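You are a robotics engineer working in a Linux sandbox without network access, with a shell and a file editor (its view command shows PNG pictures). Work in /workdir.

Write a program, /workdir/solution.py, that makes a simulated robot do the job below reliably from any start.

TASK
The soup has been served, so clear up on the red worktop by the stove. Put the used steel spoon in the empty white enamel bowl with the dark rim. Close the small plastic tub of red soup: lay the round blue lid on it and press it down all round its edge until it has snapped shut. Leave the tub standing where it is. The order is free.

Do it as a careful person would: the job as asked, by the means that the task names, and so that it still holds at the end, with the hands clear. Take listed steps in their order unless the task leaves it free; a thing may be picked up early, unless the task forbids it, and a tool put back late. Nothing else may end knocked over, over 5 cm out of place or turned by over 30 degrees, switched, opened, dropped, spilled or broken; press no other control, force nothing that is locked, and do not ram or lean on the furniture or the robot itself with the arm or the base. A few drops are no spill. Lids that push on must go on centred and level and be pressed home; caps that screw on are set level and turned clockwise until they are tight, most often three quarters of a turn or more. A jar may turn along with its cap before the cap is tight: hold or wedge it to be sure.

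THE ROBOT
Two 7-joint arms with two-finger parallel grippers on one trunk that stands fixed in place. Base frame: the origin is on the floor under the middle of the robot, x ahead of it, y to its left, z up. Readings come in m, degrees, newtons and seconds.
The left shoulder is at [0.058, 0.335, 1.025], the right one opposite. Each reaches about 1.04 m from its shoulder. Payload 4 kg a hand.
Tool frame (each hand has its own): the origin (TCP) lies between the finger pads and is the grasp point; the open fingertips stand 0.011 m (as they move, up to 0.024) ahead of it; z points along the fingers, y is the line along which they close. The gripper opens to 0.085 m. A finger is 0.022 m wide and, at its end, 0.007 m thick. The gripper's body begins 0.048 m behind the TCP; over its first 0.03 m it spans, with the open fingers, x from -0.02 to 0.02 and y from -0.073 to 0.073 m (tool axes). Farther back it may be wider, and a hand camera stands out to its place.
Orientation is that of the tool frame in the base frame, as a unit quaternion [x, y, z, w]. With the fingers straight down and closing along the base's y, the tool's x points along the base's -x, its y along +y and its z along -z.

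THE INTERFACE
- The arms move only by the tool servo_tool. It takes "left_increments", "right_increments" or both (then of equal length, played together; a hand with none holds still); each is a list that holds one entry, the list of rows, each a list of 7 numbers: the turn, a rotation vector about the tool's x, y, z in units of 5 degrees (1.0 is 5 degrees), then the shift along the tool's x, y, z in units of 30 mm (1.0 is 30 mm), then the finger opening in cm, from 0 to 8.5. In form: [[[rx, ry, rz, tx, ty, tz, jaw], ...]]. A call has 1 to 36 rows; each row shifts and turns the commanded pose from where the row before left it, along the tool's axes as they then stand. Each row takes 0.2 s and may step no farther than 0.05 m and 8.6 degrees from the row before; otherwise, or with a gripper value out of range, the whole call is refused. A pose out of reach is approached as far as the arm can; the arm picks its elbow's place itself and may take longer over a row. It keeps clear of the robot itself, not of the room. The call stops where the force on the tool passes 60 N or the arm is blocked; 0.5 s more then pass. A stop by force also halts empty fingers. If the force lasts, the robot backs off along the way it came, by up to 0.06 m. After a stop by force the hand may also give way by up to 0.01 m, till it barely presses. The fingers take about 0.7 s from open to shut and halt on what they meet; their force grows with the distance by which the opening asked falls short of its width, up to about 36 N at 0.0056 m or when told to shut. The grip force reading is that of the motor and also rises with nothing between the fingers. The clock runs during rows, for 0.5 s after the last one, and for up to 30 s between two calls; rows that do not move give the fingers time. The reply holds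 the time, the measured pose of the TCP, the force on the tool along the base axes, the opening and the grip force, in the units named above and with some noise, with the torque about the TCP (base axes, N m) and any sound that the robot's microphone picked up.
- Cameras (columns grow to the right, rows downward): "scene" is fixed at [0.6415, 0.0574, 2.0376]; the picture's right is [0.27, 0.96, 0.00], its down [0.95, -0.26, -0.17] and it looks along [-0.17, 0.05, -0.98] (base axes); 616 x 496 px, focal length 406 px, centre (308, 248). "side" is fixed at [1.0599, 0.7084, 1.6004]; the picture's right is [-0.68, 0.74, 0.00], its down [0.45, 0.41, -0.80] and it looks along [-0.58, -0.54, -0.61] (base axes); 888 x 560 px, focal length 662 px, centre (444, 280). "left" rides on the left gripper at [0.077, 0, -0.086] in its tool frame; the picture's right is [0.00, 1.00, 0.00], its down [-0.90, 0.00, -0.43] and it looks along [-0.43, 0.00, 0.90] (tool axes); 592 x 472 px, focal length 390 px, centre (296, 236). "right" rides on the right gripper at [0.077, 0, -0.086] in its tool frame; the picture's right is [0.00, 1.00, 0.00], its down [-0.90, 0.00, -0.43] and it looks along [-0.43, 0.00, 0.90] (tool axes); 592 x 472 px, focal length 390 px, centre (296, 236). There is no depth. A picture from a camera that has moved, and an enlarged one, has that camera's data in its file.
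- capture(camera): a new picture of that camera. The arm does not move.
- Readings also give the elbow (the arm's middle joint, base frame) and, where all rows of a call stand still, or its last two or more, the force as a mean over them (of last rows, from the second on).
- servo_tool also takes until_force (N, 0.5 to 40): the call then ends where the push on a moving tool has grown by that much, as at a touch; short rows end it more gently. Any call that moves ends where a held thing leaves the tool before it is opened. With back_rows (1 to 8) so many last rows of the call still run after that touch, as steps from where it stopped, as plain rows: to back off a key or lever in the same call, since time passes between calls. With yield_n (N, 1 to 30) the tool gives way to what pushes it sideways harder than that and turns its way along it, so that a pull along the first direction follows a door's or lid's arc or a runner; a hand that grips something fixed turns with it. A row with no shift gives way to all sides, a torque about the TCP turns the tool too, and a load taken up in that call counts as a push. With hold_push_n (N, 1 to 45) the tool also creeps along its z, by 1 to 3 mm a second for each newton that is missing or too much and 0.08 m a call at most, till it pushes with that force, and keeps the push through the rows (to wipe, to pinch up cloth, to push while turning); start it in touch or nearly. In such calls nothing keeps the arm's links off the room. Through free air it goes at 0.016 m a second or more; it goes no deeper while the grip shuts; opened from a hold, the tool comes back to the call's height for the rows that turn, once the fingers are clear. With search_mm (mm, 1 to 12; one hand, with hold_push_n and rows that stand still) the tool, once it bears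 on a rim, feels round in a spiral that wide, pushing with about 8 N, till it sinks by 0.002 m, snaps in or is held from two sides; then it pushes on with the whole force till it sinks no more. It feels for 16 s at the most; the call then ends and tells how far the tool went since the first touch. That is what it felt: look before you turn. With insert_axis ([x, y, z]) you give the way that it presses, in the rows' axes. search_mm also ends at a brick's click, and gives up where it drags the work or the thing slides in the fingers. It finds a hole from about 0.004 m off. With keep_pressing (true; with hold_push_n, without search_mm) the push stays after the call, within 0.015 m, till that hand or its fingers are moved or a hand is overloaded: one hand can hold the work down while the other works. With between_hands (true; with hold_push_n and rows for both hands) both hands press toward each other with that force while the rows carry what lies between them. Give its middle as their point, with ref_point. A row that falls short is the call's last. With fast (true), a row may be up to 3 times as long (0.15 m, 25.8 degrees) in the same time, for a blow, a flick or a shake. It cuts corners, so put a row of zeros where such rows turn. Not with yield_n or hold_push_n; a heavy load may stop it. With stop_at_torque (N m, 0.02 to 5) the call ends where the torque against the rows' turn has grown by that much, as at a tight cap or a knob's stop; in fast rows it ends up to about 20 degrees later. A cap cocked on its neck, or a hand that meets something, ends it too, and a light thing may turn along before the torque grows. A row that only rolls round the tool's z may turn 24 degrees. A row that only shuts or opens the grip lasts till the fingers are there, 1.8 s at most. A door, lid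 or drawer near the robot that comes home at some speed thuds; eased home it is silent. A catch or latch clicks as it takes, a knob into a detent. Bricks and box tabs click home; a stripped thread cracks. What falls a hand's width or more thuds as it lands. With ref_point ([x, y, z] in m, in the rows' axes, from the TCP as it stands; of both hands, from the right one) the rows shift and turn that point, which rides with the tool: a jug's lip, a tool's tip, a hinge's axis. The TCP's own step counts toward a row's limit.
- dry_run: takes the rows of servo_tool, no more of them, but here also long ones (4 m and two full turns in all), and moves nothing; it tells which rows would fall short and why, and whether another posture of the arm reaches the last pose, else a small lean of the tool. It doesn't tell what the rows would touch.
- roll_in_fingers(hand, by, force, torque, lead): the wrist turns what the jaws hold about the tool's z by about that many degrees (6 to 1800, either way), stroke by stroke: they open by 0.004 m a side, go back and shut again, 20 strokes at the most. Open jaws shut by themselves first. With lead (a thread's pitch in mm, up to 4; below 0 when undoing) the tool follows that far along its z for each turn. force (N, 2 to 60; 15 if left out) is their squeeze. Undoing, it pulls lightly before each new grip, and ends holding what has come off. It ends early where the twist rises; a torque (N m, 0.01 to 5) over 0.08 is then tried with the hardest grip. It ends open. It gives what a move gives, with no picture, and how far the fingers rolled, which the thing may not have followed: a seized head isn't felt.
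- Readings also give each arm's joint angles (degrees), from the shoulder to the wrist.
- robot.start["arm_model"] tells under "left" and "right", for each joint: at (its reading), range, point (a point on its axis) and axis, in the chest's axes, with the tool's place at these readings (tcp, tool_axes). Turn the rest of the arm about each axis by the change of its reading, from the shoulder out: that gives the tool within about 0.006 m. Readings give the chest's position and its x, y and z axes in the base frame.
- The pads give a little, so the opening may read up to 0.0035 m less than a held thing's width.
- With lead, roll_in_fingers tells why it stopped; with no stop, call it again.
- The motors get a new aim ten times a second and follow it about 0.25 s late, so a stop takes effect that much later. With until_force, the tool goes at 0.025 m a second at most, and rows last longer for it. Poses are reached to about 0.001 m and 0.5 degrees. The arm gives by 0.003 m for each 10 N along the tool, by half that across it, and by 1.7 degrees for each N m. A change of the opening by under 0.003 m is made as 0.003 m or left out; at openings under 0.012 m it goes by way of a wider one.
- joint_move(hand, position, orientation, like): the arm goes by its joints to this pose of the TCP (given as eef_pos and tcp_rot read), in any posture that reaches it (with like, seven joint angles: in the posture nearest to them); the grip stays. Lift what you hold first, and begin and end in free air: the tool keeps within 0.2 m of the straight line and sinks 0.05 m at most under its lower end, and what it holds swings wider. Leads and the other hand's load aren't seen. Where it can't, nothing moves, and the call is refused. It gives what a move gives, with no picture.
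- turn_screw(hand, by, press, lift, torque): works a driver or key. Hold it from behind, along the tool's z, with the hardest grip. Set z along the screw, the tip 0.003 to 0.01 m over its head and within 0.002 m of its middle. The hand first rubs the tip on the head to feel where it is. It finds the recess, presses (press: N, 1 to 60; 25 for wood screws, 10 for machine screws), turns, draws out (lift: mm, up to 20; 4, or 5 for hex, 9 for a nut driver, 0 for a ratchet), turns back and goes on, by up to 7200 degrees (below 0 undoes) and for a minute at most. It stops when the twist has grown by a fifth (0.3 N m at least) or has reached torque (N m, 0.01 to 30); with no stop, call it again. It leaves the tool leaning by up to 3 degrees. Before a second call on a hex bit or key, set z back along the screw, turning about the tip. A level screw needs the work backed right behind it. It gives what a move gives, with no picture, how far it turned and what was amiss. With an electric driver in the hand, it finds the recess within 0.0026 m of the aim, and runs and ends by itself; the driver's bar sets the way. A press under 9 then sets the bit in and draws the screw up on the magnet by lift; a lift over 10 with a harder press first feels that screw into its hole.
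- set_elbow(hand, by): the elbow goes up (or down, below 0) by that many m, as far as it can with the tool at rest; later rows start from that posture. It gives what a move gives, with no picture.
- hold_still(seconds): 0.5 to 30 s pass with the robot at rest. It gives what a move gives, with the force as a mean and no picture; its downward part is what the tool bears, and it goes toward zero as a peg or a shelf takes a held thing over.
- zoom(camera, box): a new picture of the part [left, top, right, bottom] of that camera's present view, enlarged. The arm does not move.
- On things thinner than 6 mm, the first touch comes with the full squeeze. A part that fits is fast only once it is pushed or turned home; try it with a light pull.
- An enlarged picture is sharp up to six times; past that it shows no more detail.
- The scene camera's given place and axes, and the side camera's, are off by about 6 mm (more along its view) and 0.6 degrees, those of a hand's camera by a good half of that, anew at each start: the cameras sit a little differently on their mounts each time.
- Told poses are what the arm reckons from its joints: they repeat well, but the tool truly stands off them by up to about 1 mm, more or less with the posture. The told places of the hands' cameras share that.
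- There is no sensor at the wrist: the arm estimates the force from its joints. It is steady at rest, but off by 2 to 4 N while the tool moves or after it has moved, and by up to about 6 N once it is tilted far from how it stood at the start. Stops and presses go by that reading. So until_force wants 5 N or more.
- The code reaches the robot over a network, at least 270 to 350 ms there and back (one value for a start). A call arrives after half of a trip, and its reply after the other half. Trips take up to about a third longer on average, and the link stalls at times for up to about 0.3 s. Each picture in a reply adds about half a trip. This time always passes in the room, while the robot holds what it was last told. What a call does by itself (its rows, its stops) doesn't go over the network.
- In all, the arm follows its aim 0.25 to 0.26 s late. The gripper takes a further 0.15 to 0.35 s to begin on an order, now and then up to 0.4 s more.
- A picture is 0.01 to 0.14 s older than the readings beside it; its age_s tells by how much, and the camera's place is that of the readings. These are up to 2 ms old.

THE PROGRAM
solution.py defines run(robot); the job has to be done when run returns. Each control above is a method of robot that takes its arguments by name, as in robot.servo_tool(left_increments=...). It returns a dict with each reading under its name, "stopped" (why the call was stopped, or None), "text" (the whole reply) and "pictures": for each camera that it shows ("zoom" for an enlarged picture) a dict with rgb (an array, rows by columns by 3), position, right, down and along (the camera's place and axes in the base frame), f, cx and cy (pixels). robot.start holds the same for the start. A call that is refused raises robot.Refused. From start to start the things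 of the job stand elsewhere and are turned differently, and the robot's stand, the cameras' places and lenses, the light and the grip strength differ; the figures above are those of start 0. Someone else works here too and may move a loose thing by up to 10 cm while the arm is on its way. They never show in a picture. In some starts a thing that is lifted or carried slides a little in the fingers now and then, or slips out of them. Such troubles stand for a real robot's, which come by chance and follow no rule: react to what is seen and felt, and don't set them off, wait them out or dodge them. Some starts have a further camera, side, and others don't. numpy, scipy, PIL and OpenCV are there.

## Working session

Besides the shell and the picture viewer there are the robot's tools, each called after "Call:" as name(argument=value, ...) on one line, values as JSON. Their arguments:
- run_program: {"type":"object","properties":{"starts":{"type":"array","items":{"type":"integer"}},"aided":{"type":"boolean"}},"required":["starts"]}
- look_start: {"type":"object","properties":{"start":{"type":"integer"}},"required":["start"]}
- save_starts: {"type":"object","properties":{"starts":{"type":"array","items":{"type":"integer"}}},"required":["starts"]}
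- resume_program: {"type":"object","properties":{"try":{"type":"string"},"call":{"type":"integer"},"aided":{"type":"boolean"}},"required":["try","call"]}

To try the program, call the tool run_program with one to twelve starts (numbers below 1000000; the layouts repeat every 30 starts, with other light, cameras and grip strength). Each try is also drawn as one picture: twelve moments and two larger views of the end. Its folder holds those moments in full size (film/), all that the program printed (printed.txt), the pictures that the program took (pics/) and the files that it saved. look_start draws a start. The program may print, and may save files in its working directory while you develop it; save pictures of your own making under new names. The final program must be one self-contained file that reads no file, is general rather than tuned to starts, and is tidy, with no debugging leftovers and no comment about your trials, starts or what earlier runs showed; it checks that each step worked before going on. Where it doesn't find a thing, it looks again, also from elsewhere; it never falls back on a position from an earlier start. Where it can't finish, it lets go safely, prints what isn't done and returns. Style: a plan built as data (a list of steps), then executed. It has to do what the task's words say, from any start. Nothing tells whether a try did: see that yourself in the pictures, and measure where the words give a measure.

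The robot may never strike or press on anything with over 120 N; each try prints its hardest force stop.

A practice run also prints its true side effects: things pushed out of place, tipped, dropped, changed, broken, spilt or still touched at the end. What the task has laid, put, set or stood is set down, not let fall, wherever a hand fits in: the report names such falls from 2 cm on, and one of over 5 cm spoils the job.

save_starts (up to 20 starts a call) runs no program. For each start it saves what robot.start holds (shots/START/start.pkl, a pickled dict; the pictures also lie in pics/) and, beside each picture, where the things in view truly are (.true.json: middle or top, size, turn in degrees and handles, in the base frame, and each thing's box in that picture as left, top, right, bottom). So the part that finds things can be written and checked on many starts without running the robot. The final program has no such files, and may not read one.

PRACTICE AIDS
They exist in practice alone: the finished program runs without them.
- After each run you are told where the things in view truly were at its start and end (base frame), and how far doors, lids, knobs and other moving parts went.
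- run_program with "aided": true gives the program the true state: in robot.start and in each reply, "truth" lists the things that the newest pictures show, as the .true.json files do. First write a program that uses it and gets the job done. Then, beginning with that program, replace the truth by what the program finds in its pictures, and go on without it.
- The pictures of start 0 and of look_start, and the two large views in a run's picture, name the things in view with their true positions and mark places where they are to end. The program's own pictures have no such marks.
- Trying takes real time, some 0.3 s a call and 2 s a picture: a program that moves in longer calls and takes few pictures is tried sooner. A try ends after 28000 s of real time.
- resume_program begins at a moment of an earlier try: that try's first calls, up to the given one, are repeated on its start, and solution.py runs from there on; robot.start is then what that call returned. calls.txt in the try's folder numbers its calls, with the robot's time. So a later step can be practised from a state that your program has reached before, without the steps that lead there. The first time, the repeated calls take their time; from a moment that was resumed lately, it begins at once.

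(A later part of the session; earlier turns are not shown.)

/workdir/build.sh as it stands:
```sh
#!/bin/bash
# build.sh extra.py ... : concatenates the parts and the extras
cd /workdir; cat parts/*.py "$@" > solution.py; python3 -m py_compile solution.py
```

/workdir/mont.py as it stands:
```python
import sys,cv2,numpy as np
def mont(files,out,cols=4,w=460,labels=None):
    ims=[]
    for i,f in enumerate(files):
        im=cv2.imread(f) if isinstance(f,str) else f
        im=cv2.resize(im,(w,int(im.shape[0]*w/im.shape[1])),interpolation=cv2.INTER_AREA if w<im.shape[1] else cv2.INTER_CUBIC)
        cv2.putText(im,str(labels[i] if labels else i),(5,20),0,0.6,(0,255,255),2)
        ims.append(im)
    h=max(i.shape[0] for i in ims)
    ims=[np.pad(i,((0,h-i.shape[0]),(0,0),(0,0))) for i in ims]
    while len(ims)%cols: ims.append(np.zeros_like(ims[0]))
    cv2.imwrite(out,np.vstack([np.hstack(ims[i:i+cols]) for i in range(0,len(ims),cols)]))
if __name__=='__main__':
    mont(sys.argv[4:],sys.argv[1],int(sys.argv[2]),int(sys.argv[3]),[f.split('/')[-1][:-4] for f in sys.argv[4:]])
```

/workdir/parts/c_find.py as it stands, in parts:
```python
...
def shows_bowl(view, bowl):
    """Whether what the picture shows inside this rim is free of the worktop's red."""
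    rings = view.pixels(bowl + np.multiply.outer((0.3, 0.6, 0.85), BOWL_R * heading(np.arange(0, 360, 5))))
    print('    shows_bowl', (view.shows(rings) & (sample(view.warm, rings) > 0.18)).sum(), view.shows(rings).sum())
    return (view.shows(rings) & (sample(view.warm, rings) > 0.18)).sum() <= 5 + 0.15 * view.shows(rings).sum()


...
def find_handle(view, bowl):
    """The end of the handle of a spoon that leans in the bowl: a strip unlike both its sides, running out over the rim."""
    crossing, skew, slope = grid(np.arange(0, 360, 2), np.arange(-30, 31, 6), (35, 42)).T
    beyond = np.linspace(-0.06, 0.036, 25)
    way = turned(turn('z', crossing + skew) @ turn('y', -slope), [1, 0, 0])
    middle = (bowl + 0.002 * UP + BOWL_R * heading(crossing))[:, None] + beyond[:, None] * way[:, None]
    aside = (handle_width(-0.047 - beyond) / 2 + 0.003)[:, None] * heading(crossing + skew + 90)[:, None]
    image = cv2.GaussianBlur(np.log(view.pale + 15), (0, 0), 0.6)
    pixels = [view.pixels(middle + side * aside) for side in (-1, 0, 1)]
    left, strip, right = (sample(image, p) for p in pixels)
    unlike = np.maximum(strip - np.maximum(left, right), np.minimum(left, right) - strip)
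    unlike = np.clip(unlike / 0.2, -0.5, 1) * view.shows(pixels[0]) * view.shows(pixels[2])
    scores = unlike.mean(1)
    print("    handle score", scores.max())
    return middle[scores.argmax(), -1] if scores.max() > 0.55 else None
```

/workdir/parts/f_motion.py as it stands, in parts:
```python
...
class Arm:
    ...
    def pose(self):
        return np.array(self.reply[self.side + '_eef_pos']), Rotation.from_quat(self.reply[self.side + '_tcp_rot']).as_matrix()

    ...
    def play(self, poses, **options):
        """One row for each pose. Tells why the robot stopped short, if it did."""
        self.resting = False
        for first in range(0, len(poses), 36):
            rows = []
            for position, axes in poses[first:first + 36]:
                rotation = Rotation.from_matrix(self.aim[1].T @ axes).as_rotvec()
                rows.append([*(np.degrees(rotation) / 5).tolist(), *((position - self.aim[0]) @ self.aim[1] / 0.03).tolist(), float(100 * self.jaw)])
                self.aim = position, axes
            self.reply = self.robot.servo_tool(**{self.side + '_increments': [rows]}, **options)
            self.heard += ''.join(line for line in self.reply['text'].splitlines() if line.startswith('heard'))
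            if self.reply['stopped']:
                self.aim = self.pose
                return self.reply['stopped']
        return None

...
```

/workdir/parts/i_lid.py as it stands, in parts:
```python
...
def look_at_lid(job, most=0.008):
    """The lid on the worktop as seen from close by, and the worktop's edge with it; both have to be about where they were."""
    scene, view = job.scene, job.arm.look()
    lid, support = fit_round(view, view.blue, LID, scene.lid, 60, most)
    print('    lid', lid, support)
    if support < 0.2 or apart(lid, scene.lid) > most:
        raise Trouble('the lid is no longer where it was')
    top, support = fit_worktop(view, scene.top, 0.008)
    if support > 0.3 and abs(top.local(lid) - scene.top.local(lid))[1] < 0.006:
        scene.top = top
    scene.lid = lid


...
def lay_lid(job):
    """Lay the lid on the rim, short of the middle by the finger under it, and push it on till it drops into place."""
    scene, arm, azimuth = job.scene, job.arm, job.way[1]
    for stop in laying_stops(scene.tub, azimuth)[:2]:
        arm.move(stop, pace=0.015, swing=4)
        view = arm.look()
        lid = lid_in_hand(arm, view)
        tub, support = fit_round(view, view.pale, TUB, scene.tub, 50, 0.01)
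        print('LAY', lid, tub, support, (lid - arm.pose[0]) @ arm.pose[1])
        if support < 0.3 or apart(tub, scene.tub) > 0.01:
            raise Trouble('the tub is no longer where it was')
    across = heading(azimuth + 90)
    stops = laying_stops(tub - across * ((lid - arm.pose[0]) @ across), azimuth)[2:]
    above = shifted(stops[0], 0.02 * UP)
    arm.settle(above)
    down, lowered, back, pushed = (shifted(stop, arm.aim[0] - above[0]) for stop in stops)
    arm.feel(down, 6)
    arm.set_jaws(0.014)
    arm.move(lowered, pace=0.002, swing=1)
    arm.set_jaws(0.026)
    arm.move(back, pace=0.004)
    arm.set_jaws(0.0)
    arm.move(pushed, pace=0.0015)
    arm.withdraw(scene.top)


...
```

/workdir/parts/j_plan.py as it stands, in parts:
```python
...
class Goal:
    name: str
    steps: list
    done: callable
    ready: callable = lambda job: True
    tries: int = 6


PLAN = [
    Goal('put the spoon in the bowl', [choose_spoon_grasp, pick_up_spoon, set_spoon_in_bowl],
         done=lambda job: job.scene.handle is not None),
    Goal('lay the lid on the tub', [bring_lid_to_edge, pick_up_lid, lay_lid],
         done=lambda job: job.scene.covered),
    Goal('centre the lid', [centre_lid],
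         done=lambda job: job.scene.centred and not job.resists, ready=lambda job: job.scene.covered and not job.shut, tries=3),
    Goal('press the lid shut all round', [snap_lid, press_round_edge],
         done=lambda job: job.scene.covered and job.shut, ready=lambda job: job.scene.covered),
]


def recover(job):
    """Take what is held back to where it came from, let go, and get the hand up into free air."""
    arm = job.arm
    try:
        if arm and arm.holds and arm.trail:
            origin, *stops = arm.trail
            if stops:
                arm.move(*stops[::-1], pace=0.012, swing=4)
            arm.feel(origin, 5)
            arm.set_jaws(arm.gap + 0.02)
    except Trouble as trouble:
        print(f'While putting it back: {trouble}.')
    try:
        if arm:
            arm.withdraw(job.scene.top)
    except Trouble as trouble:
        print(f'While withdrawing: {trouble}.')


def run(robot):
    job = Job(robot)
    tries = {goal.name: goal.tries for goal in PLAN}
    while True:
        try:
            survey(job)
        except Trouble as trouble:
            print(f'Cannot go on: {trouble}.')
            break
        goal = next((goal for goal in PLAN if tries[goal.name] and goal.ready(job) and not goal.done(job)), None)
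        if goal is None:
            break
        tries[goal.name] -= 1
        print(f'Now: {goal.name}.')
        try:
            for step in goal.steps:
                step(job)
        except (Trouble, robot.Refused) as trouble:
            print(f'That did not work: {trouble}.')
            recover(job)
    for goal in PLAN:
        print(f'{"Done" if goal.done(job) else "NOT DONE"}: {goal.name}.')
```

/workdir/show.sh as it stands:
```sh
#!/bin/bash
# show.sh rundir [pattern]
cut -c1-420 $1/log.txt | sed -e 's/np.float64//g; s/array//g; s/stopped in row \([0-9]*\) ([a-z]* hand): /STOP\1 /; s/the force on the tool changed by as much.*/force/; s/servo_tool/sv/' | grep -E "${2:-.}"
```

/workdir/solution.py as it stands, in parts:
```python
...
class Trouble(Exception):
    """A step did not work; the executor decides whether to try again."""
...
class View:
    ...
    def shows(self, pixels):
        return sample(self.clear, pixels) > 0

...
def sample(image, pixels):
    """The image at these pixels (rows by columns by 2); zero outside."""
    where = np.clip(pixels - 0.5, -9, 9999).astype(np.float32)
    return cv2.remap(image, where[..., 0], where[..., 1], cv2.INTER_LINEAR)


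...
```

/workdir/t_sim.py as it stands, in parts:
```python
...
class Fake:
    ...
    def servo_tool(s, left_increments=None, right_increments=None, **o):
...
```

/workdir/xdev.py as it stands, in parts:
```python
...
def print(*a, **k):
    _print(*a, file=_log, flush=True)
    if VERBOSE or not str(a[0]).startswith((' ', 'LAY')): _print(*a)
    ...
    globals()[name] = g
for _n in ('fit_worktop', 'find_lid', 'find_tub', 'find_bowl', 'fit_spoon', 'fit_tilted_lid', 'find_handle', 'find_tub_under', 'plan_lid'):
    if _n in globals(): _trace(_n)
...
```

```bash
cd /workdir; for d in runs/040_*; do echo "== $d: $(grep -c 'Now: put the spoon' $d/log.txt) spoon, $(grep -c 'Now: lay the lid' $d/log.txt) lid, $(grep -c 'Now: centre' $d/log.txt) centre"; grep 'did not work' $d/log.txt | cut -c1-150; done; ./show.sh runs/040_start120 'fit_tilted_lid|capture|Now|did not' | sed -n 1,60p | cut -c1-200; ls runs/040_start120/pics | head -50
```

```text
== runs/040_start120: 1 spoon, 3 lid, 0 centre
That did not work: the lid has slipped in the fingers.
That did not work: the lid has slipped in the fingers.
== runs/040_start121: 2 spoon, 2 lid, 0 centre
That did not work: the right hand stopped: stopped in row 5 (right hand): the held thing left the tool; the commanded pose is now the measured one.
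That did not work: the lid has slipped in the fingers.
== runs/040_start122: 2 spoon, 1 lid, 0 centre
That did not work: the spoon is no longer where it was.
== runs/040_start125: 1 spoon, 2 lid, 0 centre
That did not work: the lid has slipped in the fingers.
== runs/040_start126: 3 spoon, 1 lid, 1 centre
That did not work: the left hand stopped: stopped in row 1 (left hand): the held thing left the tool; the commanded pose is now the measured one.
That did not work: the left hand stopped: stopped in row 9 (left hand): the held thing left the tool; the commanded pose is now the measured one.
== runs/040_start128: 1 spoon, 3 lid, 0 centre
That did not work: the lid has slipped in the fingers.
That did not work: the lid has slipped in the fingers.
== runs/040_start129: 6 spoon, 1 lid, 1 centre
That did not work: the right hand stopped: stopped in row 3 (right hand): the held thing left the tool; the commanded pose is now the measured one.
That did not work: the right hand stopped: stopped in row 1 (right hand): the held thing left the tool; the commanded pose is now the measured one.
That did not work: the right hand stopped: stopped in row 6 (right hand): the held thing left the tool; the commanded pose is now the measured one.
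That did not work: the right hand stopped: stopped in row 7 (right hand): the held thing left the tool; the commanded pose is now the measured one.
That did not work: the right hand stopped: stopped in row 3 (right hand): the held thing left the tool; the commanded pose is now the measured one.
That did not work: the right hand stopped: stopped in row 5 (right hand): the held thing left the tool; the commanded pose is now the measured one.
== runs/040_start130: 1 spoon, 1 lid, 1 centre
== runs/040_start131: 1 spoon, 1 lid, 0 centre
== runs/040_start132: 2 spoon, 2 lid, 0 centre
That did not work: the spoon is no longer where it was.
That did not work: the lid has slipped in the fingers.
  #1 capture scene 
  #4 capture left 
    fit_tilted_lid -> ([ 0.5959 -0.0382  0.9224], [-0.0317 -0.0376  0.9988], 1.000)
    fit_tilted_lid -> ([ 0.5936 -0.0253  0.965 ], [-0.0296 -0.2451  0.969 ], 0.680)
Now: put the spoon in the bowl.
  #8 capture left 
  #18 capture left 
    fit_tilted_lid -> ([ 0.5959 -0.0385  0.9218], [-0.0301 -0.033   0.999 ], 1.000)
    fit_tilted_lid -> ([ 0.5934 -0.0247  0.964 ], [-0.0256 -0.2305  0.9727], 0.667)
  #22 capture left 
  #26 capture left 
  #33 capture left 
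  #41 capture left 
    fit_tilted_lid -> ([ 0.5963 -0.0386  0.9213], [-0.0105 -0.0253  0.9996], 1.000)
    fit_tilted_lid -> ([ 0.5934 -0.0239  0.9651], [-0.0349 -0.2328  0.9719], 0.662)
Now: lay the lid on the tub.
  #46 capture right 
  #48 capture right 
  #53 capture right 
  #60 capture right 
  #69 capture right 
    fit_tilted_lid -> ([ 0.6057 -0.0135  1.0619], [-0.0499  0.104   0.9933], 0.188)
That did not work: the lid has slipped in the fingers.
  #77 capture left 
    fit_tilted_lid -> ([ 0.5715 -0.0535  0.9199], [-0.0077 -0.0272  0.9996], 1.000)
    fit_tilted_lid -> ([ 0.5708 -0.0341  0.9673], [-0.1085 -0.204   0.9729], 0.649)
Now: lay the lid on the tub.
  #82 capture right 
  #91 capture right 
    fit_tilted_lid -> ([ 0.6108 -0.0145  1.0522], [0.096  0.2115 0.9727], 0.593)
That did not work: the lid has slipped in the fingers.
  #99 capture left 
    fit_tilted_lid -> ([ 0.572  -0.0525  0.9207], [-0.0197 -0.0267  0.9994], 1.000)
    fit_tilted_lid -> ([ 0.5718 -0.0346  0.9672], [-0.0705 -0.2215  0.9726], 0.708)
Now: lay the lid on the tub.
  #104 capture right 
  #113 capture right 
    fit_tilted_lid -> ([ 0.6101 -0.0141  1.0547], [0.0849 0.1466 0.9855], 0.700)
  #115 capture right 
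    fit_tilted_lid -> ([ 0.7499 -0.1581  1.0565], [0.0667 0.1136 0.9913], 0.576)
  #117 capture right 
    fit_tilted_lid -> ([ 0.75   -0.1585  1.0112], [0.0794 0.1024 0.9916], 0.752)
  #131 capture left 
    fit_tilted_lid -> ([ 0.7647 -0.1391  0.9842], [ 0.0097 -0.0193  0.9998], 1.000)
Now: press the lid shut all round.
  #136 capture right 
    fit_tilted_lid -> ([ 0.7657 -0.1376  0.9842], [ 0.0069 -0.0025  1.    ], 1.000)
  #169 capture left 
    fit_tilted_lid -> ([ 0.7673 -0.1383  0.9831], [ 0.0086 -0.0213  0.9997], 1.000)
000_left.json
000_left.png
000_right.json
000_right.png
000_scene.json
000_scene.png
000_side.json
000_side.png
001_scene.json
001_scene.png
006_left.json
006_left.png
011_left.json
011_left.png
025_left.json
025_left.png
031_left.json
031_left.png
035_left.json
035_left.png
045_left.json
045_left.png
056_left.json
056_left.png
063_right.json
063_right.png
065_right.json
065_right.png
071_right.json
071_right.png
081_right.json
081_right.png
091_right.json
091_right.png
102_left.json
102_left.png
108_right.json
108_right.png
118_right.json
118_right.png
128_left.json
128_left.png
134_right.json
134_right.png
144_right.json
144_right.png
146_right.json
146_right.png
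148_right.json
148_right.png
```

```bash
cd /workdir; P=runs/040_start120/pics; python3 mont.py tmp/m.png 3 592 $P/091_right.png $P/118_right.png $P/144_right.png $P/146_right.png $P/148_right.png $P/081_right.png
```

```text
(no output)
```

View /workdir/tmp/m.png

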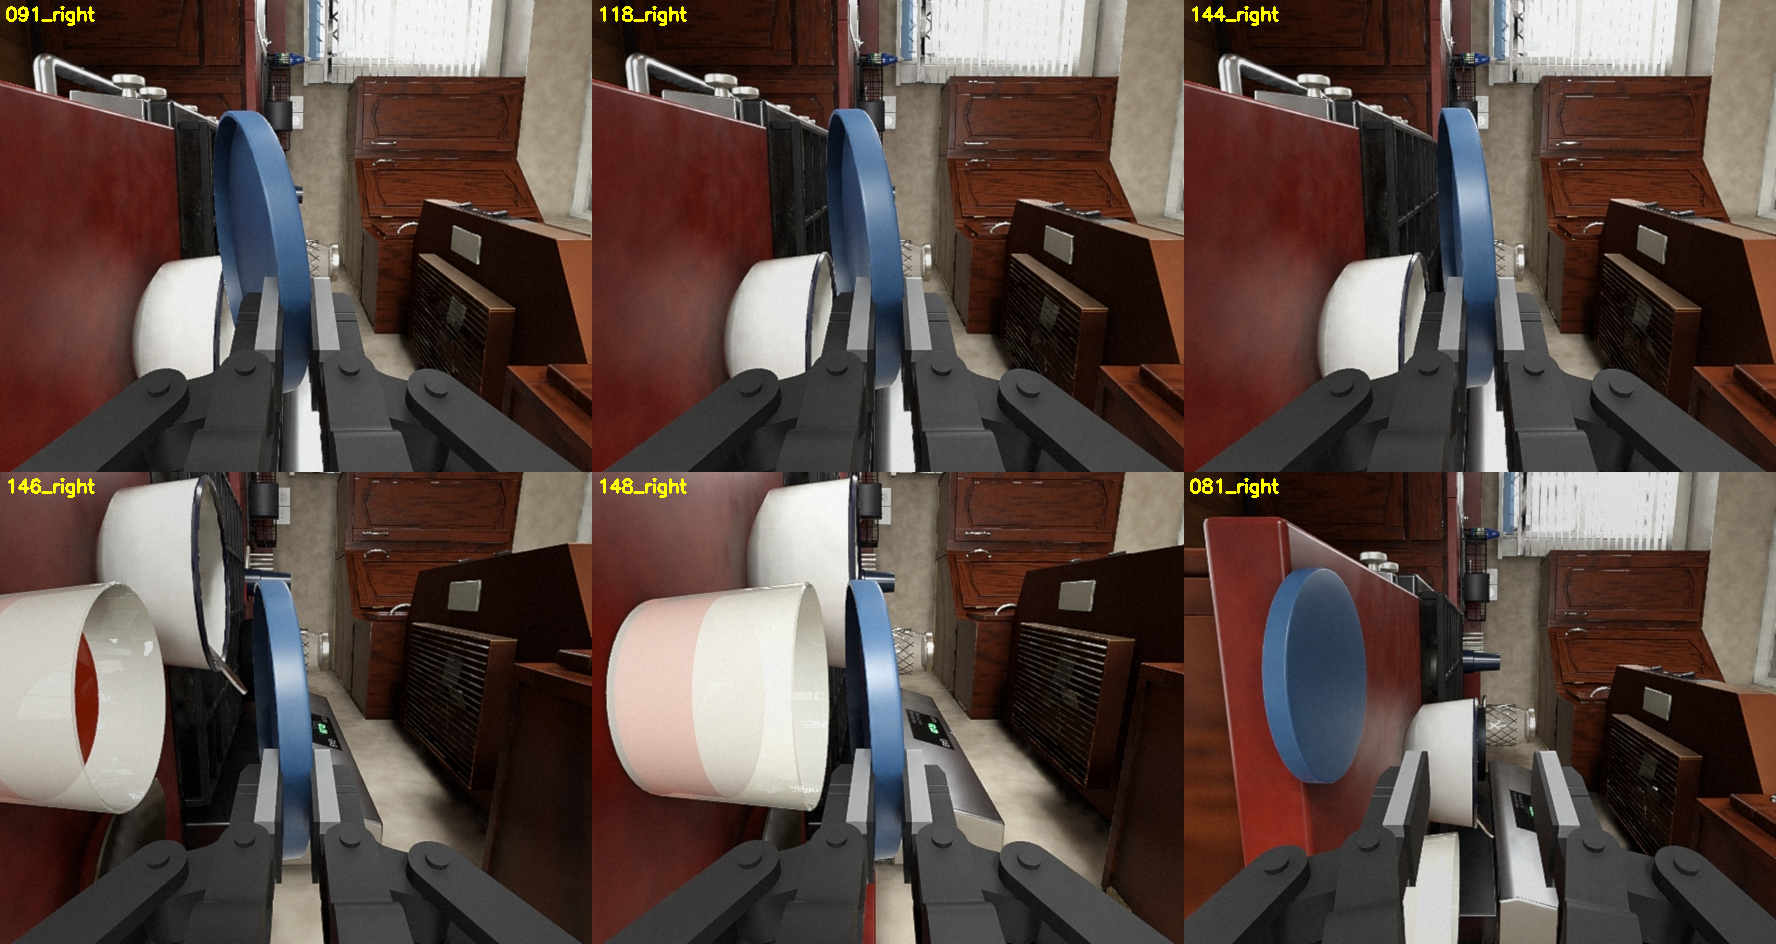

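```bash
cd /workdir; cat > t_pics.py <<'E'
import re, sys, glob, os
def pics(d):
    """capture lines of the log, with their picture files"""
    lines = open(d + '/log.txt').read().split('\n')
    files = sorted(f for f in glob.glob(d + '/pics/*.png') if not os.path.basename(f).startswith('000'))
    out = []; k = 0
    for i, l in enumerate(lines):
        if re.match(r'  #\d+ capture', l):
            out.append((i, files[k])); k += 1
    return lines, out
if __name__ == '__main__':
    pat = sys.argv[1]
    for d in sys.argv[2:]:
        lines, out = pics(d)
        for i, l in enumerate(lines):
            if re.search(pat, l):
                print([f for j, f in out if j < i][-1])
E
F=$(python3 t_pics.py 'lid has slipped' runs/040_start12[1258] runs/040_start132); echo $F; python3 mont.py tmp/m.png 3 500 $F; for s in 121 125 128 132; do ./show.sh runs/040_start$s | grep -B9 'lid has slipped' | cut -c1-150; done
```

```text
runs/040_start121/pics/104_right.png runs/040_start125/pics/091_right.png runs/040_start128/pics/092_right.png runs/040_start128/pics/136_right.png runs/040_start132/pics/088_right.png
  #73 sv r t=176 [0.5061, -0.1941, 0.9148] F [0.2, 1.3, 0.0] gap 0.0355 [-19  62   8 128 -96  98 -82]
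  #74 sv r t=179 [0.5242, -0.1632, 0.9149] F [0.5, 2.5, 1.4] gap 0.0355 [ -15   61    4  127 -102   96  -83]
  #75 sv r t=180 [0.5244, -0.1635, 0.9157] F [1.0, 2.1, 3.0] gap 0.0096 [ -15   62    4  126 -102   96  -83]
  #76 sv r t=182 [0.5234, -0.1627, 0.9343] F [-1.0, -0.6, 0.8] gap 0.0096 [ -15   58    4  128 -102   95  -85]
  #77 sv r t=183 [0.5414, -0.1445, 0.9551] F [-1.2, 0.9, 0.6] gap 0.0096 [ -12   54    3  126 -106   92  -90]
  #78 sv r t=185 [0.5594, -0.1276, 0.9903] F [-2.4, -0.9, 0.8] gap 0.0093 [ -10   48    1  125 -109   89  -96]
  #79 sv r t=187 [0.5592, -0.1275, 1.0608] F [0.3, 0.4, -1.1] gap 0.0093 [ -10   37    2  125 -108   85 -107]
  #80 capture right 
    fit_tilted_lid -> ([ 0.5854 -0.0645  1.0624], [0.0038 0.0343 0.9994], 0.439)
That did not work: the lid has slipped in the fingers.
  #62 sv r t=154 [0.5603, -0.1789, 0.9144] F [1.6, 3.6, -0.9] gap 0.0352 [ -10   62   11  124 -110  101  -88]
  #63 sv r t=156 [0.5801, -0.15, 0.9143] F [1.6, 2.7, -1.1] gap 0.0352 [  -6   61    8  122 -114   98  -90]
  #64 sv r t=158 [0.5803, -0.15, 0.9153] F [1.0, 3.2, 1.0] gap 0.0096 [  -6   62    8  122 -114   98  -90]
  #65 sv r t=159 [0.581, -0.1497, 0.9346] F [0.2, 3.8, -1.2] gap 0.0096 [  -6   58    9  123 -115   97  -92]
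  #66 sv r t=161 [0.5979, -0.1319, 0.9551] F [-0.2, 2.9, 0.1] gap 0.0096 [  -4   55    8  122 -117   94  -96]
  #67 sv r t=162 [0.6157, -0.1137, 0.9902] F [0.9, 3.5, 0.1] gap 0.0096 [  -1   49    6  120 -120   88 -102]
  #68 sv r t=164 [0.6155, -0.1141, 1.0605] F [1.4, 2.1, -0.1] gap 0.0096 [  -1   39    7  120 -118   83 -111]
  #69 capture right 
    fit_tilted_lid -> ([ 0.6497 -0.0623  1.0526], [0.0893 0.2245 0.9704], 0.578)
That did not work: the lid has slipped in the fingers.
  #62 sv r t=164 [0.504, -0.1935, 0.915] F [1.2, -1.2, -2.8] gap 0.0352 [-19  62   8 128 -96  98 -81]
  #63 sv r t=167 [0.5207, -0.1623, 0.9153] F [1.6, -2.9, -3.7] gap 0.0352 [ -15   61    5  127 -102   96  -82]
  #64 sv r t=168 [0.5207, -0.1626, 0.9154] F [2.0, -1.7, -3.2] gap 0.0096 [ -15   62    4  127 -102   96  -82]
  #65 sv r t=170 [0.5203, -0.1618, 0.934] F [1.3, -1.1, -5.7] gap 0.0096 [ -15   58    4  129 -102   95  -84]
  #66 sv r t=171 [0.5385, -0.1441, 0.9551] F [1.8, -1.7, -4.7] gap 0.0096 [ -12   54    3  127 -106   93  -89]
  #67 sv r t=173 [0.5562, -0.1272, 0.9898] F [1.4, -1.9, -5.9] gap 0.008 [ -10   49    1  126 -109   89  -96]
  #68 sv r t=175 [0.5561, -0.1267, 1.0607] F [0.7, -2.2, -6.7] gap 0.008 [ -10   37    2  126 -108   85 -107]
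  #69 capture right 
    fit_tilted_lid -> ([ 0.5891 -0.0557  1.0602], [-0.0525  0.0867  0.9948], 0.348)
That did not work: the lid has slipped in the fingers.
--
  #99 sv r t=247 [0.4963, -0.1852, 0.9145] F [0.0, -1.3, -3.9] gap 0.0348 [-18  62   8 130 -97  98 -79]
  #100 sv r t=249 [0.5134, -0.1552, 0.915] F [-0.8, -1.9, -4.8] gap 0.0348 [ -14   62    5  129 -103   96  -81]
  #101 sv r t=251 [0.5133, -0.1553, 0.9154] F [-0.5, -1.9, -3.6] gap 0.0096 [ -14   62    5  129 -103   97  -81]
  #102 sv r t=252 [0.513, -0.1547, 0.9343] F [2.2, -1.3, -7.0] gap 0.0096 [ -14   58    5  130 -103   96  -83]
  #103 sv r t=254 [0.5314, -0.1372, 0.9554] F [0.5, -1.7, -6.5] gap 0.0096 [ -11   54    3  129 -107   93  -88]
  #104 sv r t=255 [0.5493, -0.1199, 0.9897] F [1.6, -0.6, -5.3] gap 0.0092 [  -8   49    2  127 -110   90  -95]
  #105 sv r t=257 [0.5488, -0.1199, 1.0604] F [1.6, -2.2, -6.4] gap 0.0092 [  -9   37    2  127 -109   86 -106]
  #106 capture right 
    fit_tilted_lid -> ([ 0.5796 -0.054   1.0608], [-0.0535  0.0929  0.9942], 0.348)
That did not work: the lid has slipped in the fingers.
  #61 sv r t=142 [0.5449, -0.2337, 0.9157] F [-2.5, 1.0, 2.1] gap 0.0352 [-21  61   8 123 -99  98 -87]
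  #62 sv r t=144 [0.5649, -0.2047, 0.9152] F [-1.6, 1.0, 1.6] gap 0.0352 [ -17   61    6  122 -105   96  -88]
  #63 sv r t=146 [0.5647, -0.2051, 0.9159] F [-1.3, 0.8, 4.0] gap 0.0096 [ -17   61    6  122 -105   96  -88]
  #64 sv r t=147 [0.5648, -0.2055, 0.9349] F [-3.0, 1.4, 0.6] gap 0.0096 [ -17   58    6  123 -104   95  -91]
  #65 sv r t=149 [0.5822, -0.1875, 0.9558] F [-1.5, 1.0, 1.8] gap 0.0096 [ -15   54    4  122 -108   92  -95]
  #66 sv r t=150 [0.6001, -0.1696, 0.9898] F [-2.4, -0.3, 1.4] gap 0.0088 [ -13   49    3  120 -110   88 -100]
  #67 sv r t=152 [0.6001, -0.1703, 1.0602] F [-2.2, 0.4, 1.0] gap 0.0088 [ -12   38    3  120 -109   85 -110]
  #68 capture right 
    fit_tilted_lid -> ([ 0.6445 -0.1168  1.0601], [-0.0454  0.1713  0.9842], 0.258)
That did not work: the lid has slipped in the fingers.
```

View /workdir/tmp/m.png

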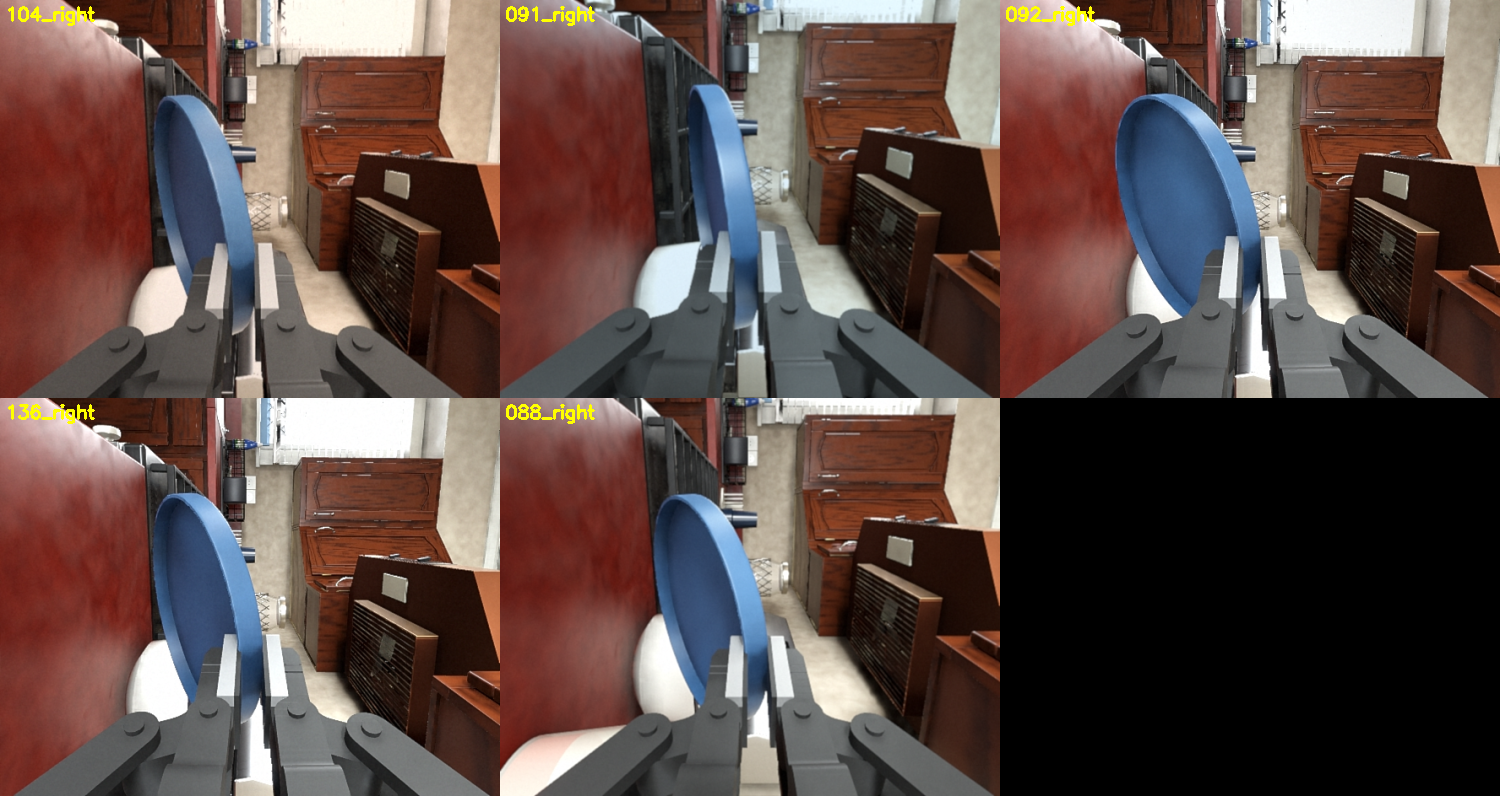

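```bash
cd /workdir; python3 - <<'E'
import re
def sub(f, a, b):
    s = open(f).read(); assert s.count(a) == 1, (f, a, s.count(a)); open(f, 'w').write(s.replace(a, b))
sub('parts/c_find.py', """    print('    shows_bowl', (view.shows(rings) & (sample(view.warm, rings) > 0.18)).sum(), view.shows(rings).sum())\n""", '')
sub('parts/c_find.py', """    print("    handle score", scores.max())\n""", '')
sub('parts/i_lid.py', """    print('    lid', lid, support)\n""", '')
sub('parts/i_lid.py', """        print('LAY', lid, tub, support, (lid - arm.pose[0]) @ arm.pose[1])\n""", '')
sub('parts/f_motion.py', """            self.reply = self.robot.servo_tool(**{self.side + '_increments': [rows]}, **options)
""", """            try:
                self.reply = self.robot.servo_tool(**{self.side + '_increments': [rows]}, **options)
            except self.robot.Refused as refusal:
                self.aim = self.pose
                raise Trouble(f'the {self.side} hand may not move so: {refusal}') from None
""")
sub('parts/j_plan.py', "except (Trouble, robot.Refused) as trouble:", "except Trouble as trouble:")
sub('parts/j_plan.py', """    done: callable
    ready: callable = lambda job: True
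    tries: int = 6
""", """    tries: int
    done: callable
    ready: callable = lambda job: True
""")
s = open('parts/j_plan.py').read()
a, b = s.index('PLAN = ['), s.index('def recover')
s = s[:a] + '''PLAN = [
    Goal('put the spoon in the bowl', [choose_spoon_grasp, pick_up_spoon, set_spoon_in_bowl], tries=20,
         done=lambda job: job.scene.handle is not None),
    Goal('lay the lid on the tub', [bring_lid_to_edge, pick_up_lid, lay_lid], tries=20,
         done=lambda job: job.scene.covered),
    Goal('centre the lid', [centre_lid], tries=4, ready=lambda job: job.scene.covered,
         done=lambda job: job.shut or (job.scene.centred and not job.resists)),
    Goal('press the lid shut all round', [snap_lid, press_round_edge], tries=6, ready=lambda job: job.scene.covered,
         done=lambda job: job.scene.covered and job.shut),
]


''' + s[b:]
open('parts/j_plan.py', 'w').write(s)
sub('xdev.py', "'fit_worktop', 'find_lid',", "'fit_worktop', 'fit_round', 'shows_bowl', 'find_lid',")
E
./build.sh xdev.py; wc -l solution.py
```

```text
1437 solution.py
```

Call:
run_program(starts=[133,134,135,136,137,138,139,140,141,142,143,144])

```text
start 133: the program ran to its end; ended at 284 s after 125 calls; force stops 0; side effects: none; picture: runs/049_start133/film.png
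truly, at the start (base frame, m): spoon middle [0.758, 0.115, 0.914], turned 47.0 degrees; enamel bowl middle [0.878, -0.02, 0.953], turned -34.0 degrees; soup tub middle [0.697, -0.211, 0.945], turned -79.0 degrees; soup tub lid middle [0.56, -0.076, 0.915], turned -135.0 degrees; shaker cap middle [0.804, -0.327, 1.04], turned -135.0 degrees
truly, at the end (base frame, m): spoon middle [0.87, -0.05, 0.966], turned 75.0 degrees; enamel bowl middle [0.878, -0.02, 0.953], turned -34.0 degrees; soup tub middle [0.701, -0.209, 0.945], turned -79.0 degrees
truly, parts that move: front right burner knob turns from 0 (shut) to 170 (open) degrees: 0 at the start, 0 to 0 on the way, 0 at the end; stove-side top drawer slides from 0 (shut) to 410 (open) mm: 0 at the start, 0 to 0 on the way, 0 at the end; back right burner knob turns from 0 (shut) to 170 (open) degrees: 0 at the start, 0 to 0 on the way, 0 at the end; stove-side second drawer slides from 0 (shut) to 410 (open) mm: 0 at the start, 0 to 0 on the way, 0 at the end
Now: put the spoon in the bowl.
Now: lay the lid on the tub.
Now: press the lid shut all round.
Done: put the spoon in the bowl.
Done: lay the lid on the tub.
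Done: centre the lid.
Done: press the lid shut all round.

start 134: the program ran to its end; ended at 277 s after 127 calls; force stops 0; side effects: none; picture: runs/049_start134/film.png
truly, at the start (base frame, m): spoon middle [0.74, 0.1, 0.914], turned -121.0 degrees; enamel bowl middle [0.846, -0.051, 0.953], turned 135.0 degrees; soup tub middle [0.685, -0.165, 0.945], turned -15.0 degrees; soup tub lid middle [0.559, -0.078, 0.915], turned -135.0 degrees
truly, at the end (base frame, m): spoon middle [0.876, -0.035, 0.968], turned -150.0 degrees; enamel bowl middle [0.846, -0.051, 0.953], turned 135.0 degrees; soup tub middle [0.686, -0.164, 0.945], turned -15.0 degrees; soup tub lid middle [0.686, -0.164, 0.978], turned -137.0 degrees
truly, parts that move: front right burner knob turns from 0 (shut) to 170 (open) degrees: 0 at the start, 0 to 0 on the way, 0 at the end; stove-side top drawer slides from 0 (shut) to 410 (open) mm: 0 at the start, 0 to 0 on the way, 0 at the end; back right burner knob turns from 0 (shut) to 170 (open) degrees: 0 at the start, 0 to 0 on the way, 0 at the end; stove-side second drawer slides from 0 (shut) to 410 (open) mm: 0 at the start, 0 to 0 on the way, 0 at the end
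Now: put the spoon in the bowl.
Now: lay the lid on the tub.
Now: press the lid shut all round.
Done: put the spoon in the bowl.
Done: lay the lid on the tub.
Done: centre the lid.
Done: press the lid shut all round.

start 135: the program ran to its end; ended at 283 s after 125 calls; force stops 0; side effects: none; picture: runs/049_start135/film.png
truly, at the start (base frame, m): spoon middle [0.797, 0.083, 0.914], turned -30.0 degrees; enamel bowl middle [0.943, -0.087, 0.953], turned 59.0 degrees; soup tub middle [0.805, -0.24, 0.945], turned -85.0 degrees
truly, at the end (base frame, m): spoon middle [0.959, -0.062, 0.966], turned -117.0 degrees; enamel bowl middle [0.943, -0.087, 0.953], turned 59.0 degrees; soup tub middle [0.813, -0.236, 0.945], turned -85.0 degrees
truly, parts that move: front right burner knob turns from 0 (shut) to 170 (open) degrees: 0 at the start, 0 to 0 on the way, 0 at the end; stove-side top drawer slides from 0 (shut) to 410 (open) mm: 0 at the start, 0 to 0 on the way, 0 at the end; back right burner knob turns from 0 (shut) to 170 (open) degrees: 0 at the start, 0 to 0 on the way, 0 at the end; stove-side second drawer slides from 0 (shut) to 410 (open) mm: 0 at the start, 0 to 0 on the way, 0 at the end
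Now: put the spoon in the bowl.
Now: lay the lid on the tub.
Now: press the lid shut all round.
Done: put the spoon in the bowl.
Done: lay the lid on the tub.
Done: centre the lid.
Done: press the lid shut all round.

start 136: the program ran to its end; ended at 337 s after 146 calls; force stops 0; side effects: none; picture: runs/049_start136/film.png
truly, at the start (base frame, m): spoon middle [0.737, 0.086, 0.914], turned 18.0 degrees; enamel bowl middle [0.838, -0.039, 0.953], turned -135.0 degrees; soup tub middle [0.764, -0.18, 0.945], turned -40.0 degrees; soup tub lid middle [0.566, -0.099, 0.915], turned -135.0 degrees
truly, at the end (base frame, m): spoon middle [0.87, -0.032, 0.967], turned -164.0 degrees; enamel bowl middle [0.838, -0.039, 0.953], turned -135.0 degrees; soup tub middle [0.768, -0.178, 0.945], turned -40.0 degrees
truly, parts that move: front right burner knob turns from 0 (shut) to 170 (open) degrees: 0 at the start, 0 to 0 on the way, 0 at the end; stove-side top drawer slides from 0 (shut) to 410 (open) mm: 0 at the start, 0 to 0 on the way, 0 at the end; back right burner knob turns from 0 (shut) to 170 (open) degrees: 0 at the start, 0 to 0 on the way, 0 at the end; stove-side second drawer slides from 0 (shut) to 410 (open) mm: 0 at the start, 0 to 0 on the way, 0 at the end
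Now: put the spoon in the bowl.
Now: lay the lid on the tub.
Now: centre the lid.
Now: press the lid shut all round.
Done: put the spoon in the bowl.
Done: lay the lid on the tub.
Done: centre the lid.
Done: press the lid shut all round.

start 137: the program ran to its end; ended at 243 s after 113 calls; force stops 0; side effects: none; picture: runs/049_start137/film.png
truly, at the start (base frame, m): spoon middle [0.603, 0.13, 0.914], turned 169.0 degrees; enamel bowl middle [0.757, -0.028, 0.953], turned -135.0 degrees; soup tub middle [0.601, -0.182, 0.945], turned 162.0 degrees; soup tub lid middle [0.484, -0.088, 0.915], turned -135.0 degrees
truly, at the end (base frame, m): spoon middle [0.791, -0.03, 0.968], turned -180.0 degrees; enamel bowl middle [0.757, -0.028, 0.953], turned -135.0 degrees; soup tub middle [0.601, -0.181, 0.945], turned 163.0 degrees
truly, parts that move: front right burner knob turns from 0 (shut) to 170 (open) degrees: 0 at the start, 0 to 0 on the way, 0 at the end; back right burner knob turns from 0 (shut) to 170 (open) degrees: 0 at the start, 0 to 0 on the way, 0 at the end; stove-side top drawer slides from 0 (shut) to 410 (open) mm: 0 at the start, 0 to 0 on the way, 0 at the end; stove-side second drawer slides from 0 (shut) to 410 (open) mm: 0 at the start, 0 to 0 on the way, 0 at the end
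Now: put the spoon in the bowl.
Now: lay the lid on the tub.
Now: press the lid shut all round.
Done: put the spoon in the bowl.
Done: lay the lid on the tub.
Done: centre the lid.
Done: press the lid shut all round.

start 138: the program ran to its end; ended at 706 s after 288 calls; force stops 0; side effects: none; picture: runs/049_start138/film.png
truly, at the start (base frame, m): spoon middle [0.648, 0.072, 0.914], turned -147.0 degrees; enamel bowl middle [0.799, 0.009, 0.953], turned 26.0 degrees; soup tub middle [0.653, -0.159, 0.945], turned -151.0 degrees; soup tub lid middle [0.524, -0.042, 0.915], turned -135.0 degrees
truly, at the end (base frame, m): spoon middle [0.829, 0.026, 0.967], turned -150.0 degrees; enamel bowl middle [0.799, 0.009, 0.953], turned 26.0 degrees; soup tub middle [0.656, -0.158, 0.945], turned -151.0 degrees; soup tub lid middle [0.656, -0.158, 0.978], turned -146.0 degrees
truly, parts that move: front right burner knob turns from 0 (shut) to 170 (open) degrees: 0 at the start, 0 to 0 on the way, 0 at the end; stove-side top drawer slides from 0 (shut) to 410 (open) mm: 0 at the start, 0 to 0 on the way, 0 at the end; back right burner knob turns from 0 (shut) to 170 (open) degrees: 0 at the start, 0 to 0 on the way, 0 at the end; stove-side second drawer slides from 0 (shut) to 410 (open) mm: 0 at the start, 0 to 0 on the way, 0 at the end
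Now: put the spoon in the bowl.
Now: lay the lid on the tub.
That did not work: the lid has slipped in the fingers.
Now: lay the lid on the tub.
That did not work: the lid has slipped in the fingers.
Now: lay the lid on the tub.
That did not work: the lid has slipped in the fingers.
Now: lay the lid on the tub.
That did not work: the lid has slipped in the fingers.
Now: lay the lid on the tub.
That did not work: the lid has slipped in the fingers.
Now: lay the lid on the tub.
That did not work: the lid has slipped in the fingers.
Now: lay the lid on the tub.
That did not work: the lid has slipped in the fingers.
Now: lay the lid on the tub.
That did not work: the lid has slipped in the fingers.
Now: lay the lid on the tub.
Now: press the lid shut all round.
Done: put the spoon in the bowl.
Done: lay the lid on the tub.
Done: centre the lid.
Done: press the lid shut all round.

start 139: the program ran to its end; ended at 323 s after 139 calls; force stops 0; side effects: none; picture: runs/049_start139/film.png
truly, at the start (base frame, m): spoon middle [0.776, 0.135, 0.914], turned 170.0 degrees; enamel bowl middle [0.95, -0.013, 0.953], turned -41.0 degrees; soup tub middle [0.83, -0.242, 0.945], turned 118.0 degrees
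truly, at the end (base frame, m): spoon middle [0.977, 0.003, 0.966], turned -152.0 degrees; enamel bowl middle [0.95, -0.013, 0.953], turned -42.0 degrees; soup tub middle [0.842, -0.233, 0.945], turned 118.0 degrees
truly, parts that move: front right burner knob turns from 0 (shut) to 170 (open) degrees: 0 at the start, 0 to 0 on the way, 0 at the end; stove-side top drawer slides from 0 (shut) to 410 (open) mm: 0 at the start, 0 to 0 on the way, 0 at the end; back right burner knob turns from 0 (shut) to 170 (open) degrees: 0 at the start, 0 to 0 on the way, 0 at the end; stove-side second drawer slides from 0 (shut) to 410 (open) mm: 0 at the start, 0 to 0 on the way, 0 at the end
Now: put the spoon in the bowl.
That did not work: the spoon is no longer where it was.
Now: put the spoon in the bowl.
Now: lay the lid on the tub.
Now: centre the lid.
Now: press the lid shut all round.
Done: put the spoon in the bowl.
Done: lay the lid on the tub.
Done: centre the lid.
Done: press the lid shut all round.

start 140: the program ran to its end; ended at 286 s after 127 calls; force stops 0; side effects: none; picture: runs/049_start140/film.png
truly, at the start (base frame, m): spoon middle [0.658, 0.108, 0.914], turned -172.0 degrees; enamel bowl middle [0.846, 0.046, 0.953], turned -134.0 degrees; soup tub middle [0.682, -0.133, 0.945], turned -103.0 degrees; soup tub lid middle [0.527, -0.039, 0.915], turned -135.0 degrees
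truly, at the end (base frame, m): spoon middle [0.878, 0.047, 0.966], turned 179.0 degrees; enamel bowl middle [0.846, 0.046, 0.953], turned -134.0 degrees; soup tub middle [0.683, -0.131, 0.945], turned -102.0 degrees; spice jar middle [0.912, -0.062, 1.422], turned -135.0 degrees; soup tub lid middle [0.683, -0.131, 0.978], turned -148.0 degrees
truly, parts that move: front right burner knob turns from 0 (shut) to 170 (open) degrees: 0 at the start, 0 to 0 on the way, 0 at the end; stove-side top drawer slides from 0 (shut) to 410 (open) mm: 0 at the start, 0 to 0 on the way, 0 at the end; back right burner knob turns from 0 (shut) to 170 (open) degrees: 0 at the start, 0 to 0 on the way, 0 at the end; stove-side second drawer slides from 0 (shut) to 410 (open) mm: 0 at the start, 0 to 0 on the way, 0 at the end
Now: put the spoon in the bowl.
Now: lay the lid on the tub.
Now: centre the lid.
Now: press the lid shut all round.
Done: put the spoon in the bowl.
Done: lay the lid on the tub.
Done: centre the lid.
Done: press the lid shut all round.

start 141: the program ran to its end; ended at 257 s after 114 calls; force stops 0; side effects: none; picture: runs/049_start141/film.png
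truly, at the start (base frame, m): spoon middle [0.725, 0.058, 0.914], turned 8.0 degrees; enamel bowl middle [0.896, -0.026, 0.953], turned -135.0 degrees; soup tub middle [0.769, -0.141, 0.945], turned -127.0 degrees; soup tub lid middle [0.624, -0.086, 0.915], turned -135.0 degrees
truly, at the end (base frame, m): spoon middle [0.897, 0.0, 0.964], turned -91.0 degrees; enamel bowl middle [0.896, -0.026, 0.953], turned -135.0 degrees; soup tub middle [0.774, -0.14, 0.945], turned -127.0 degrees; soup tub lid middle [0.774, -0.14, 0.978], turned -133.0 degrees
truly, parts that move: stove-side top drawer slides from 0 (shut) to 410 (open) mm: 0 at the start, 0 to 0 on the way, 0 at the end; front right burner knob turns from 0 (shut) to 170 (open) degrees: 0 at the start, 0 to 0 on the way, 0 at the end; stove-side second drawer slides from 0 (shut) to 410 (open) mm: 0 at the start, 0 to 0 on the way, 0 at the end; back right burner knob turns from 0 (shut) to 170 (open) degrees: 0 at the start, 0 to 0 on the way, 0 at the end
Now: put the spoon in the bowl.
Now: lay the lid on the tub.
Now: press the lid shut all round.
Done: put the spoon in the bowl.
Done: lay the lid on the tub.
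Done: centre the lid.
Done: press the lid shut all round.

start 142: the program ran to its end; ended at 255 s after 111 calls; force stops 0; side effects: none; picture: runs/049_start142/film.png
truly, at the start (base frame, m): spoon middle [0.754, 0.075, 0.914], turned -166.0 degrees; enamel bowl middle [0.923, -0.054, 0.953], turned -135.0 degrees; soup tub middle [0.759, -0.269, 0.945], turned 159.0 degrees; soup tub lid middle [0.651, -0.114, 0.915], turned -135.0 degrees
truly, at the end (base frame, m): spoon middle [0.948, -0.047, 0.964], turned -166.0 degrees; enamel bowl middle [0.923, -0.054, 0.953], turned -135.0 degrees; soup tub middle [0.765, -0.268, 0.945], turned 159.0 degrees
truly, parts that move: front right burner knob turns from 0 (shut) to 170 (open) degrees: 0 at the start, 0 to 0 on the way, 0 at the end; stove-side top drawer slides from 0 (shut) to 410 (open) mm: 0 at the start, 0 to 0 on the way, 0 at the end; back right burner knob turns from 0 (shut) to 170 (open) degrees: 0 at the start, 0 to 0 on the way, 0 at the end; stove-side second drawer slides from 0 (shut) to 410 (open) mm: 0 at the start, 0 to 0 on the way, 0 at the end
Now: put the spoon in the bowl.
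Now: lay the lid on the tub.
Now: press the lid shut all round.
Done: put the spoon in the bowl.
Done: lay the lid on the tub.
Done: centre the lid.
Done: press the lid shut all round.

start 143: the program ran to its end; ended at 435 s after 190 calls; force stops 0; side effects: none; picture: runs/049_start143/film.png
truly, at the start (base frame, m): spoon middle [0.759, 0.138, 0.914], turned -95.0 degrees; enamel bowl middle [0.967, -0.07, 0.953], turned 41.0 degrees; soup tub middle [0.779, -0.254, 0.945], turned -66.0 degrees; soup tub lid middle [0.658, -0.121, 0.915], turned -135.0 degrees
truly, at the end (base frame, m): spoon middle [0.986, -0.052, 0.964], turned -136.0 degrees; enamel bowl middle [0.967, -0.07, 0.953], turned 41.0 degrees; soup tub middle [0.784, -0.253, 0.945], turned -67.0 degrees
truly, parts that move: front right burner knob turns from 0 (shut) to 170 (open) degrees: 0 at the start, 0 to 0 on the way, 0 at the end; back right burner knob turns from 0 (shut) to 170 (open) degrees: 0 at the start, 0 to 0 on the way, 0 at the end; stove-side top drawer slides from 0 (shut) to 410 (open) mm: 0 at the start, 0 to 0 on the way, 0 at the end; stove-side second drawer slides from 0 (shut) to 410 (open) mm: 0 at the start, 0 to 0 on the way, 0 at the end
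Now: put the spoon in the bowl.
That did not work: the spoon is no longer where it was.
Now: put the spoon in the bowl.
That did not work: the right hand stopped: stopped in row 8 (right hand): the held thing left the tool; the commanded pose is now the measured one.
Now: put the spoon in the bowl.
Now: lay the lid on the tub.
Now: press the lid shut all round.
Done: put the spoon in the bowl.
Done: lay the lid on the tub.
Done: centre the lid.
Done: press the lid shut all round.

start 144: the program ran to its end; ended at 325 s after 140 calls; force stops 0; side effects: none; picture: runs/049_start144/film.png
truly, at the start (base frame, m): spoon middle [0.724, 0.129, 0.914], turned 43.0 degrees; enamel bowl middle [0.933, -0.046, 0.953], turned 138.0 degrees; soup tub middle [0.74, -0.228, 0.945], turned -101.0 degrees; soup tub lid middle [0.624, -0.086, 0.915], turned -135.0 degrees
truly, at the end (base frame, m): spoon middle [0.923, -0.074, 0.965], turned 60.0 degrees; enamel bowl middle [0.933, -0.047, 0.953], turned 138.0 degrees; soup tub middle [0.748, -0.225, 0.945], turned -100.0 degrees
truly, parts that move: front right burner knob turns from 0 (shut) to 170 (open) degrees: 0 at the start, 0 to 0 on the way, 0 at the end; stove-side top drawer slides from 0 (shut) to 410 (open) mm: 0 at the start, 0 to 0 on the way, 0 at the end; back right burner knob turns from 0 (shut) to 170 (open) degrees: 0 at the start, 0 to 0 on the way, 0 at the end; stove-side second drawer slides from 0 (shut) to 410 (open) mm: 0 at the start, 0 to 0 on the way, 0 at the end
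Now: put the spoon in the bowl.
Now: lay the lid on the tub.
Now: centre the lid.
Now: press the lid shut all round.
Done: put the spoon in the bowl.
Done: lay the lid on the tub.
Done: centre the lid.
Done: press the lid shut all round.
```

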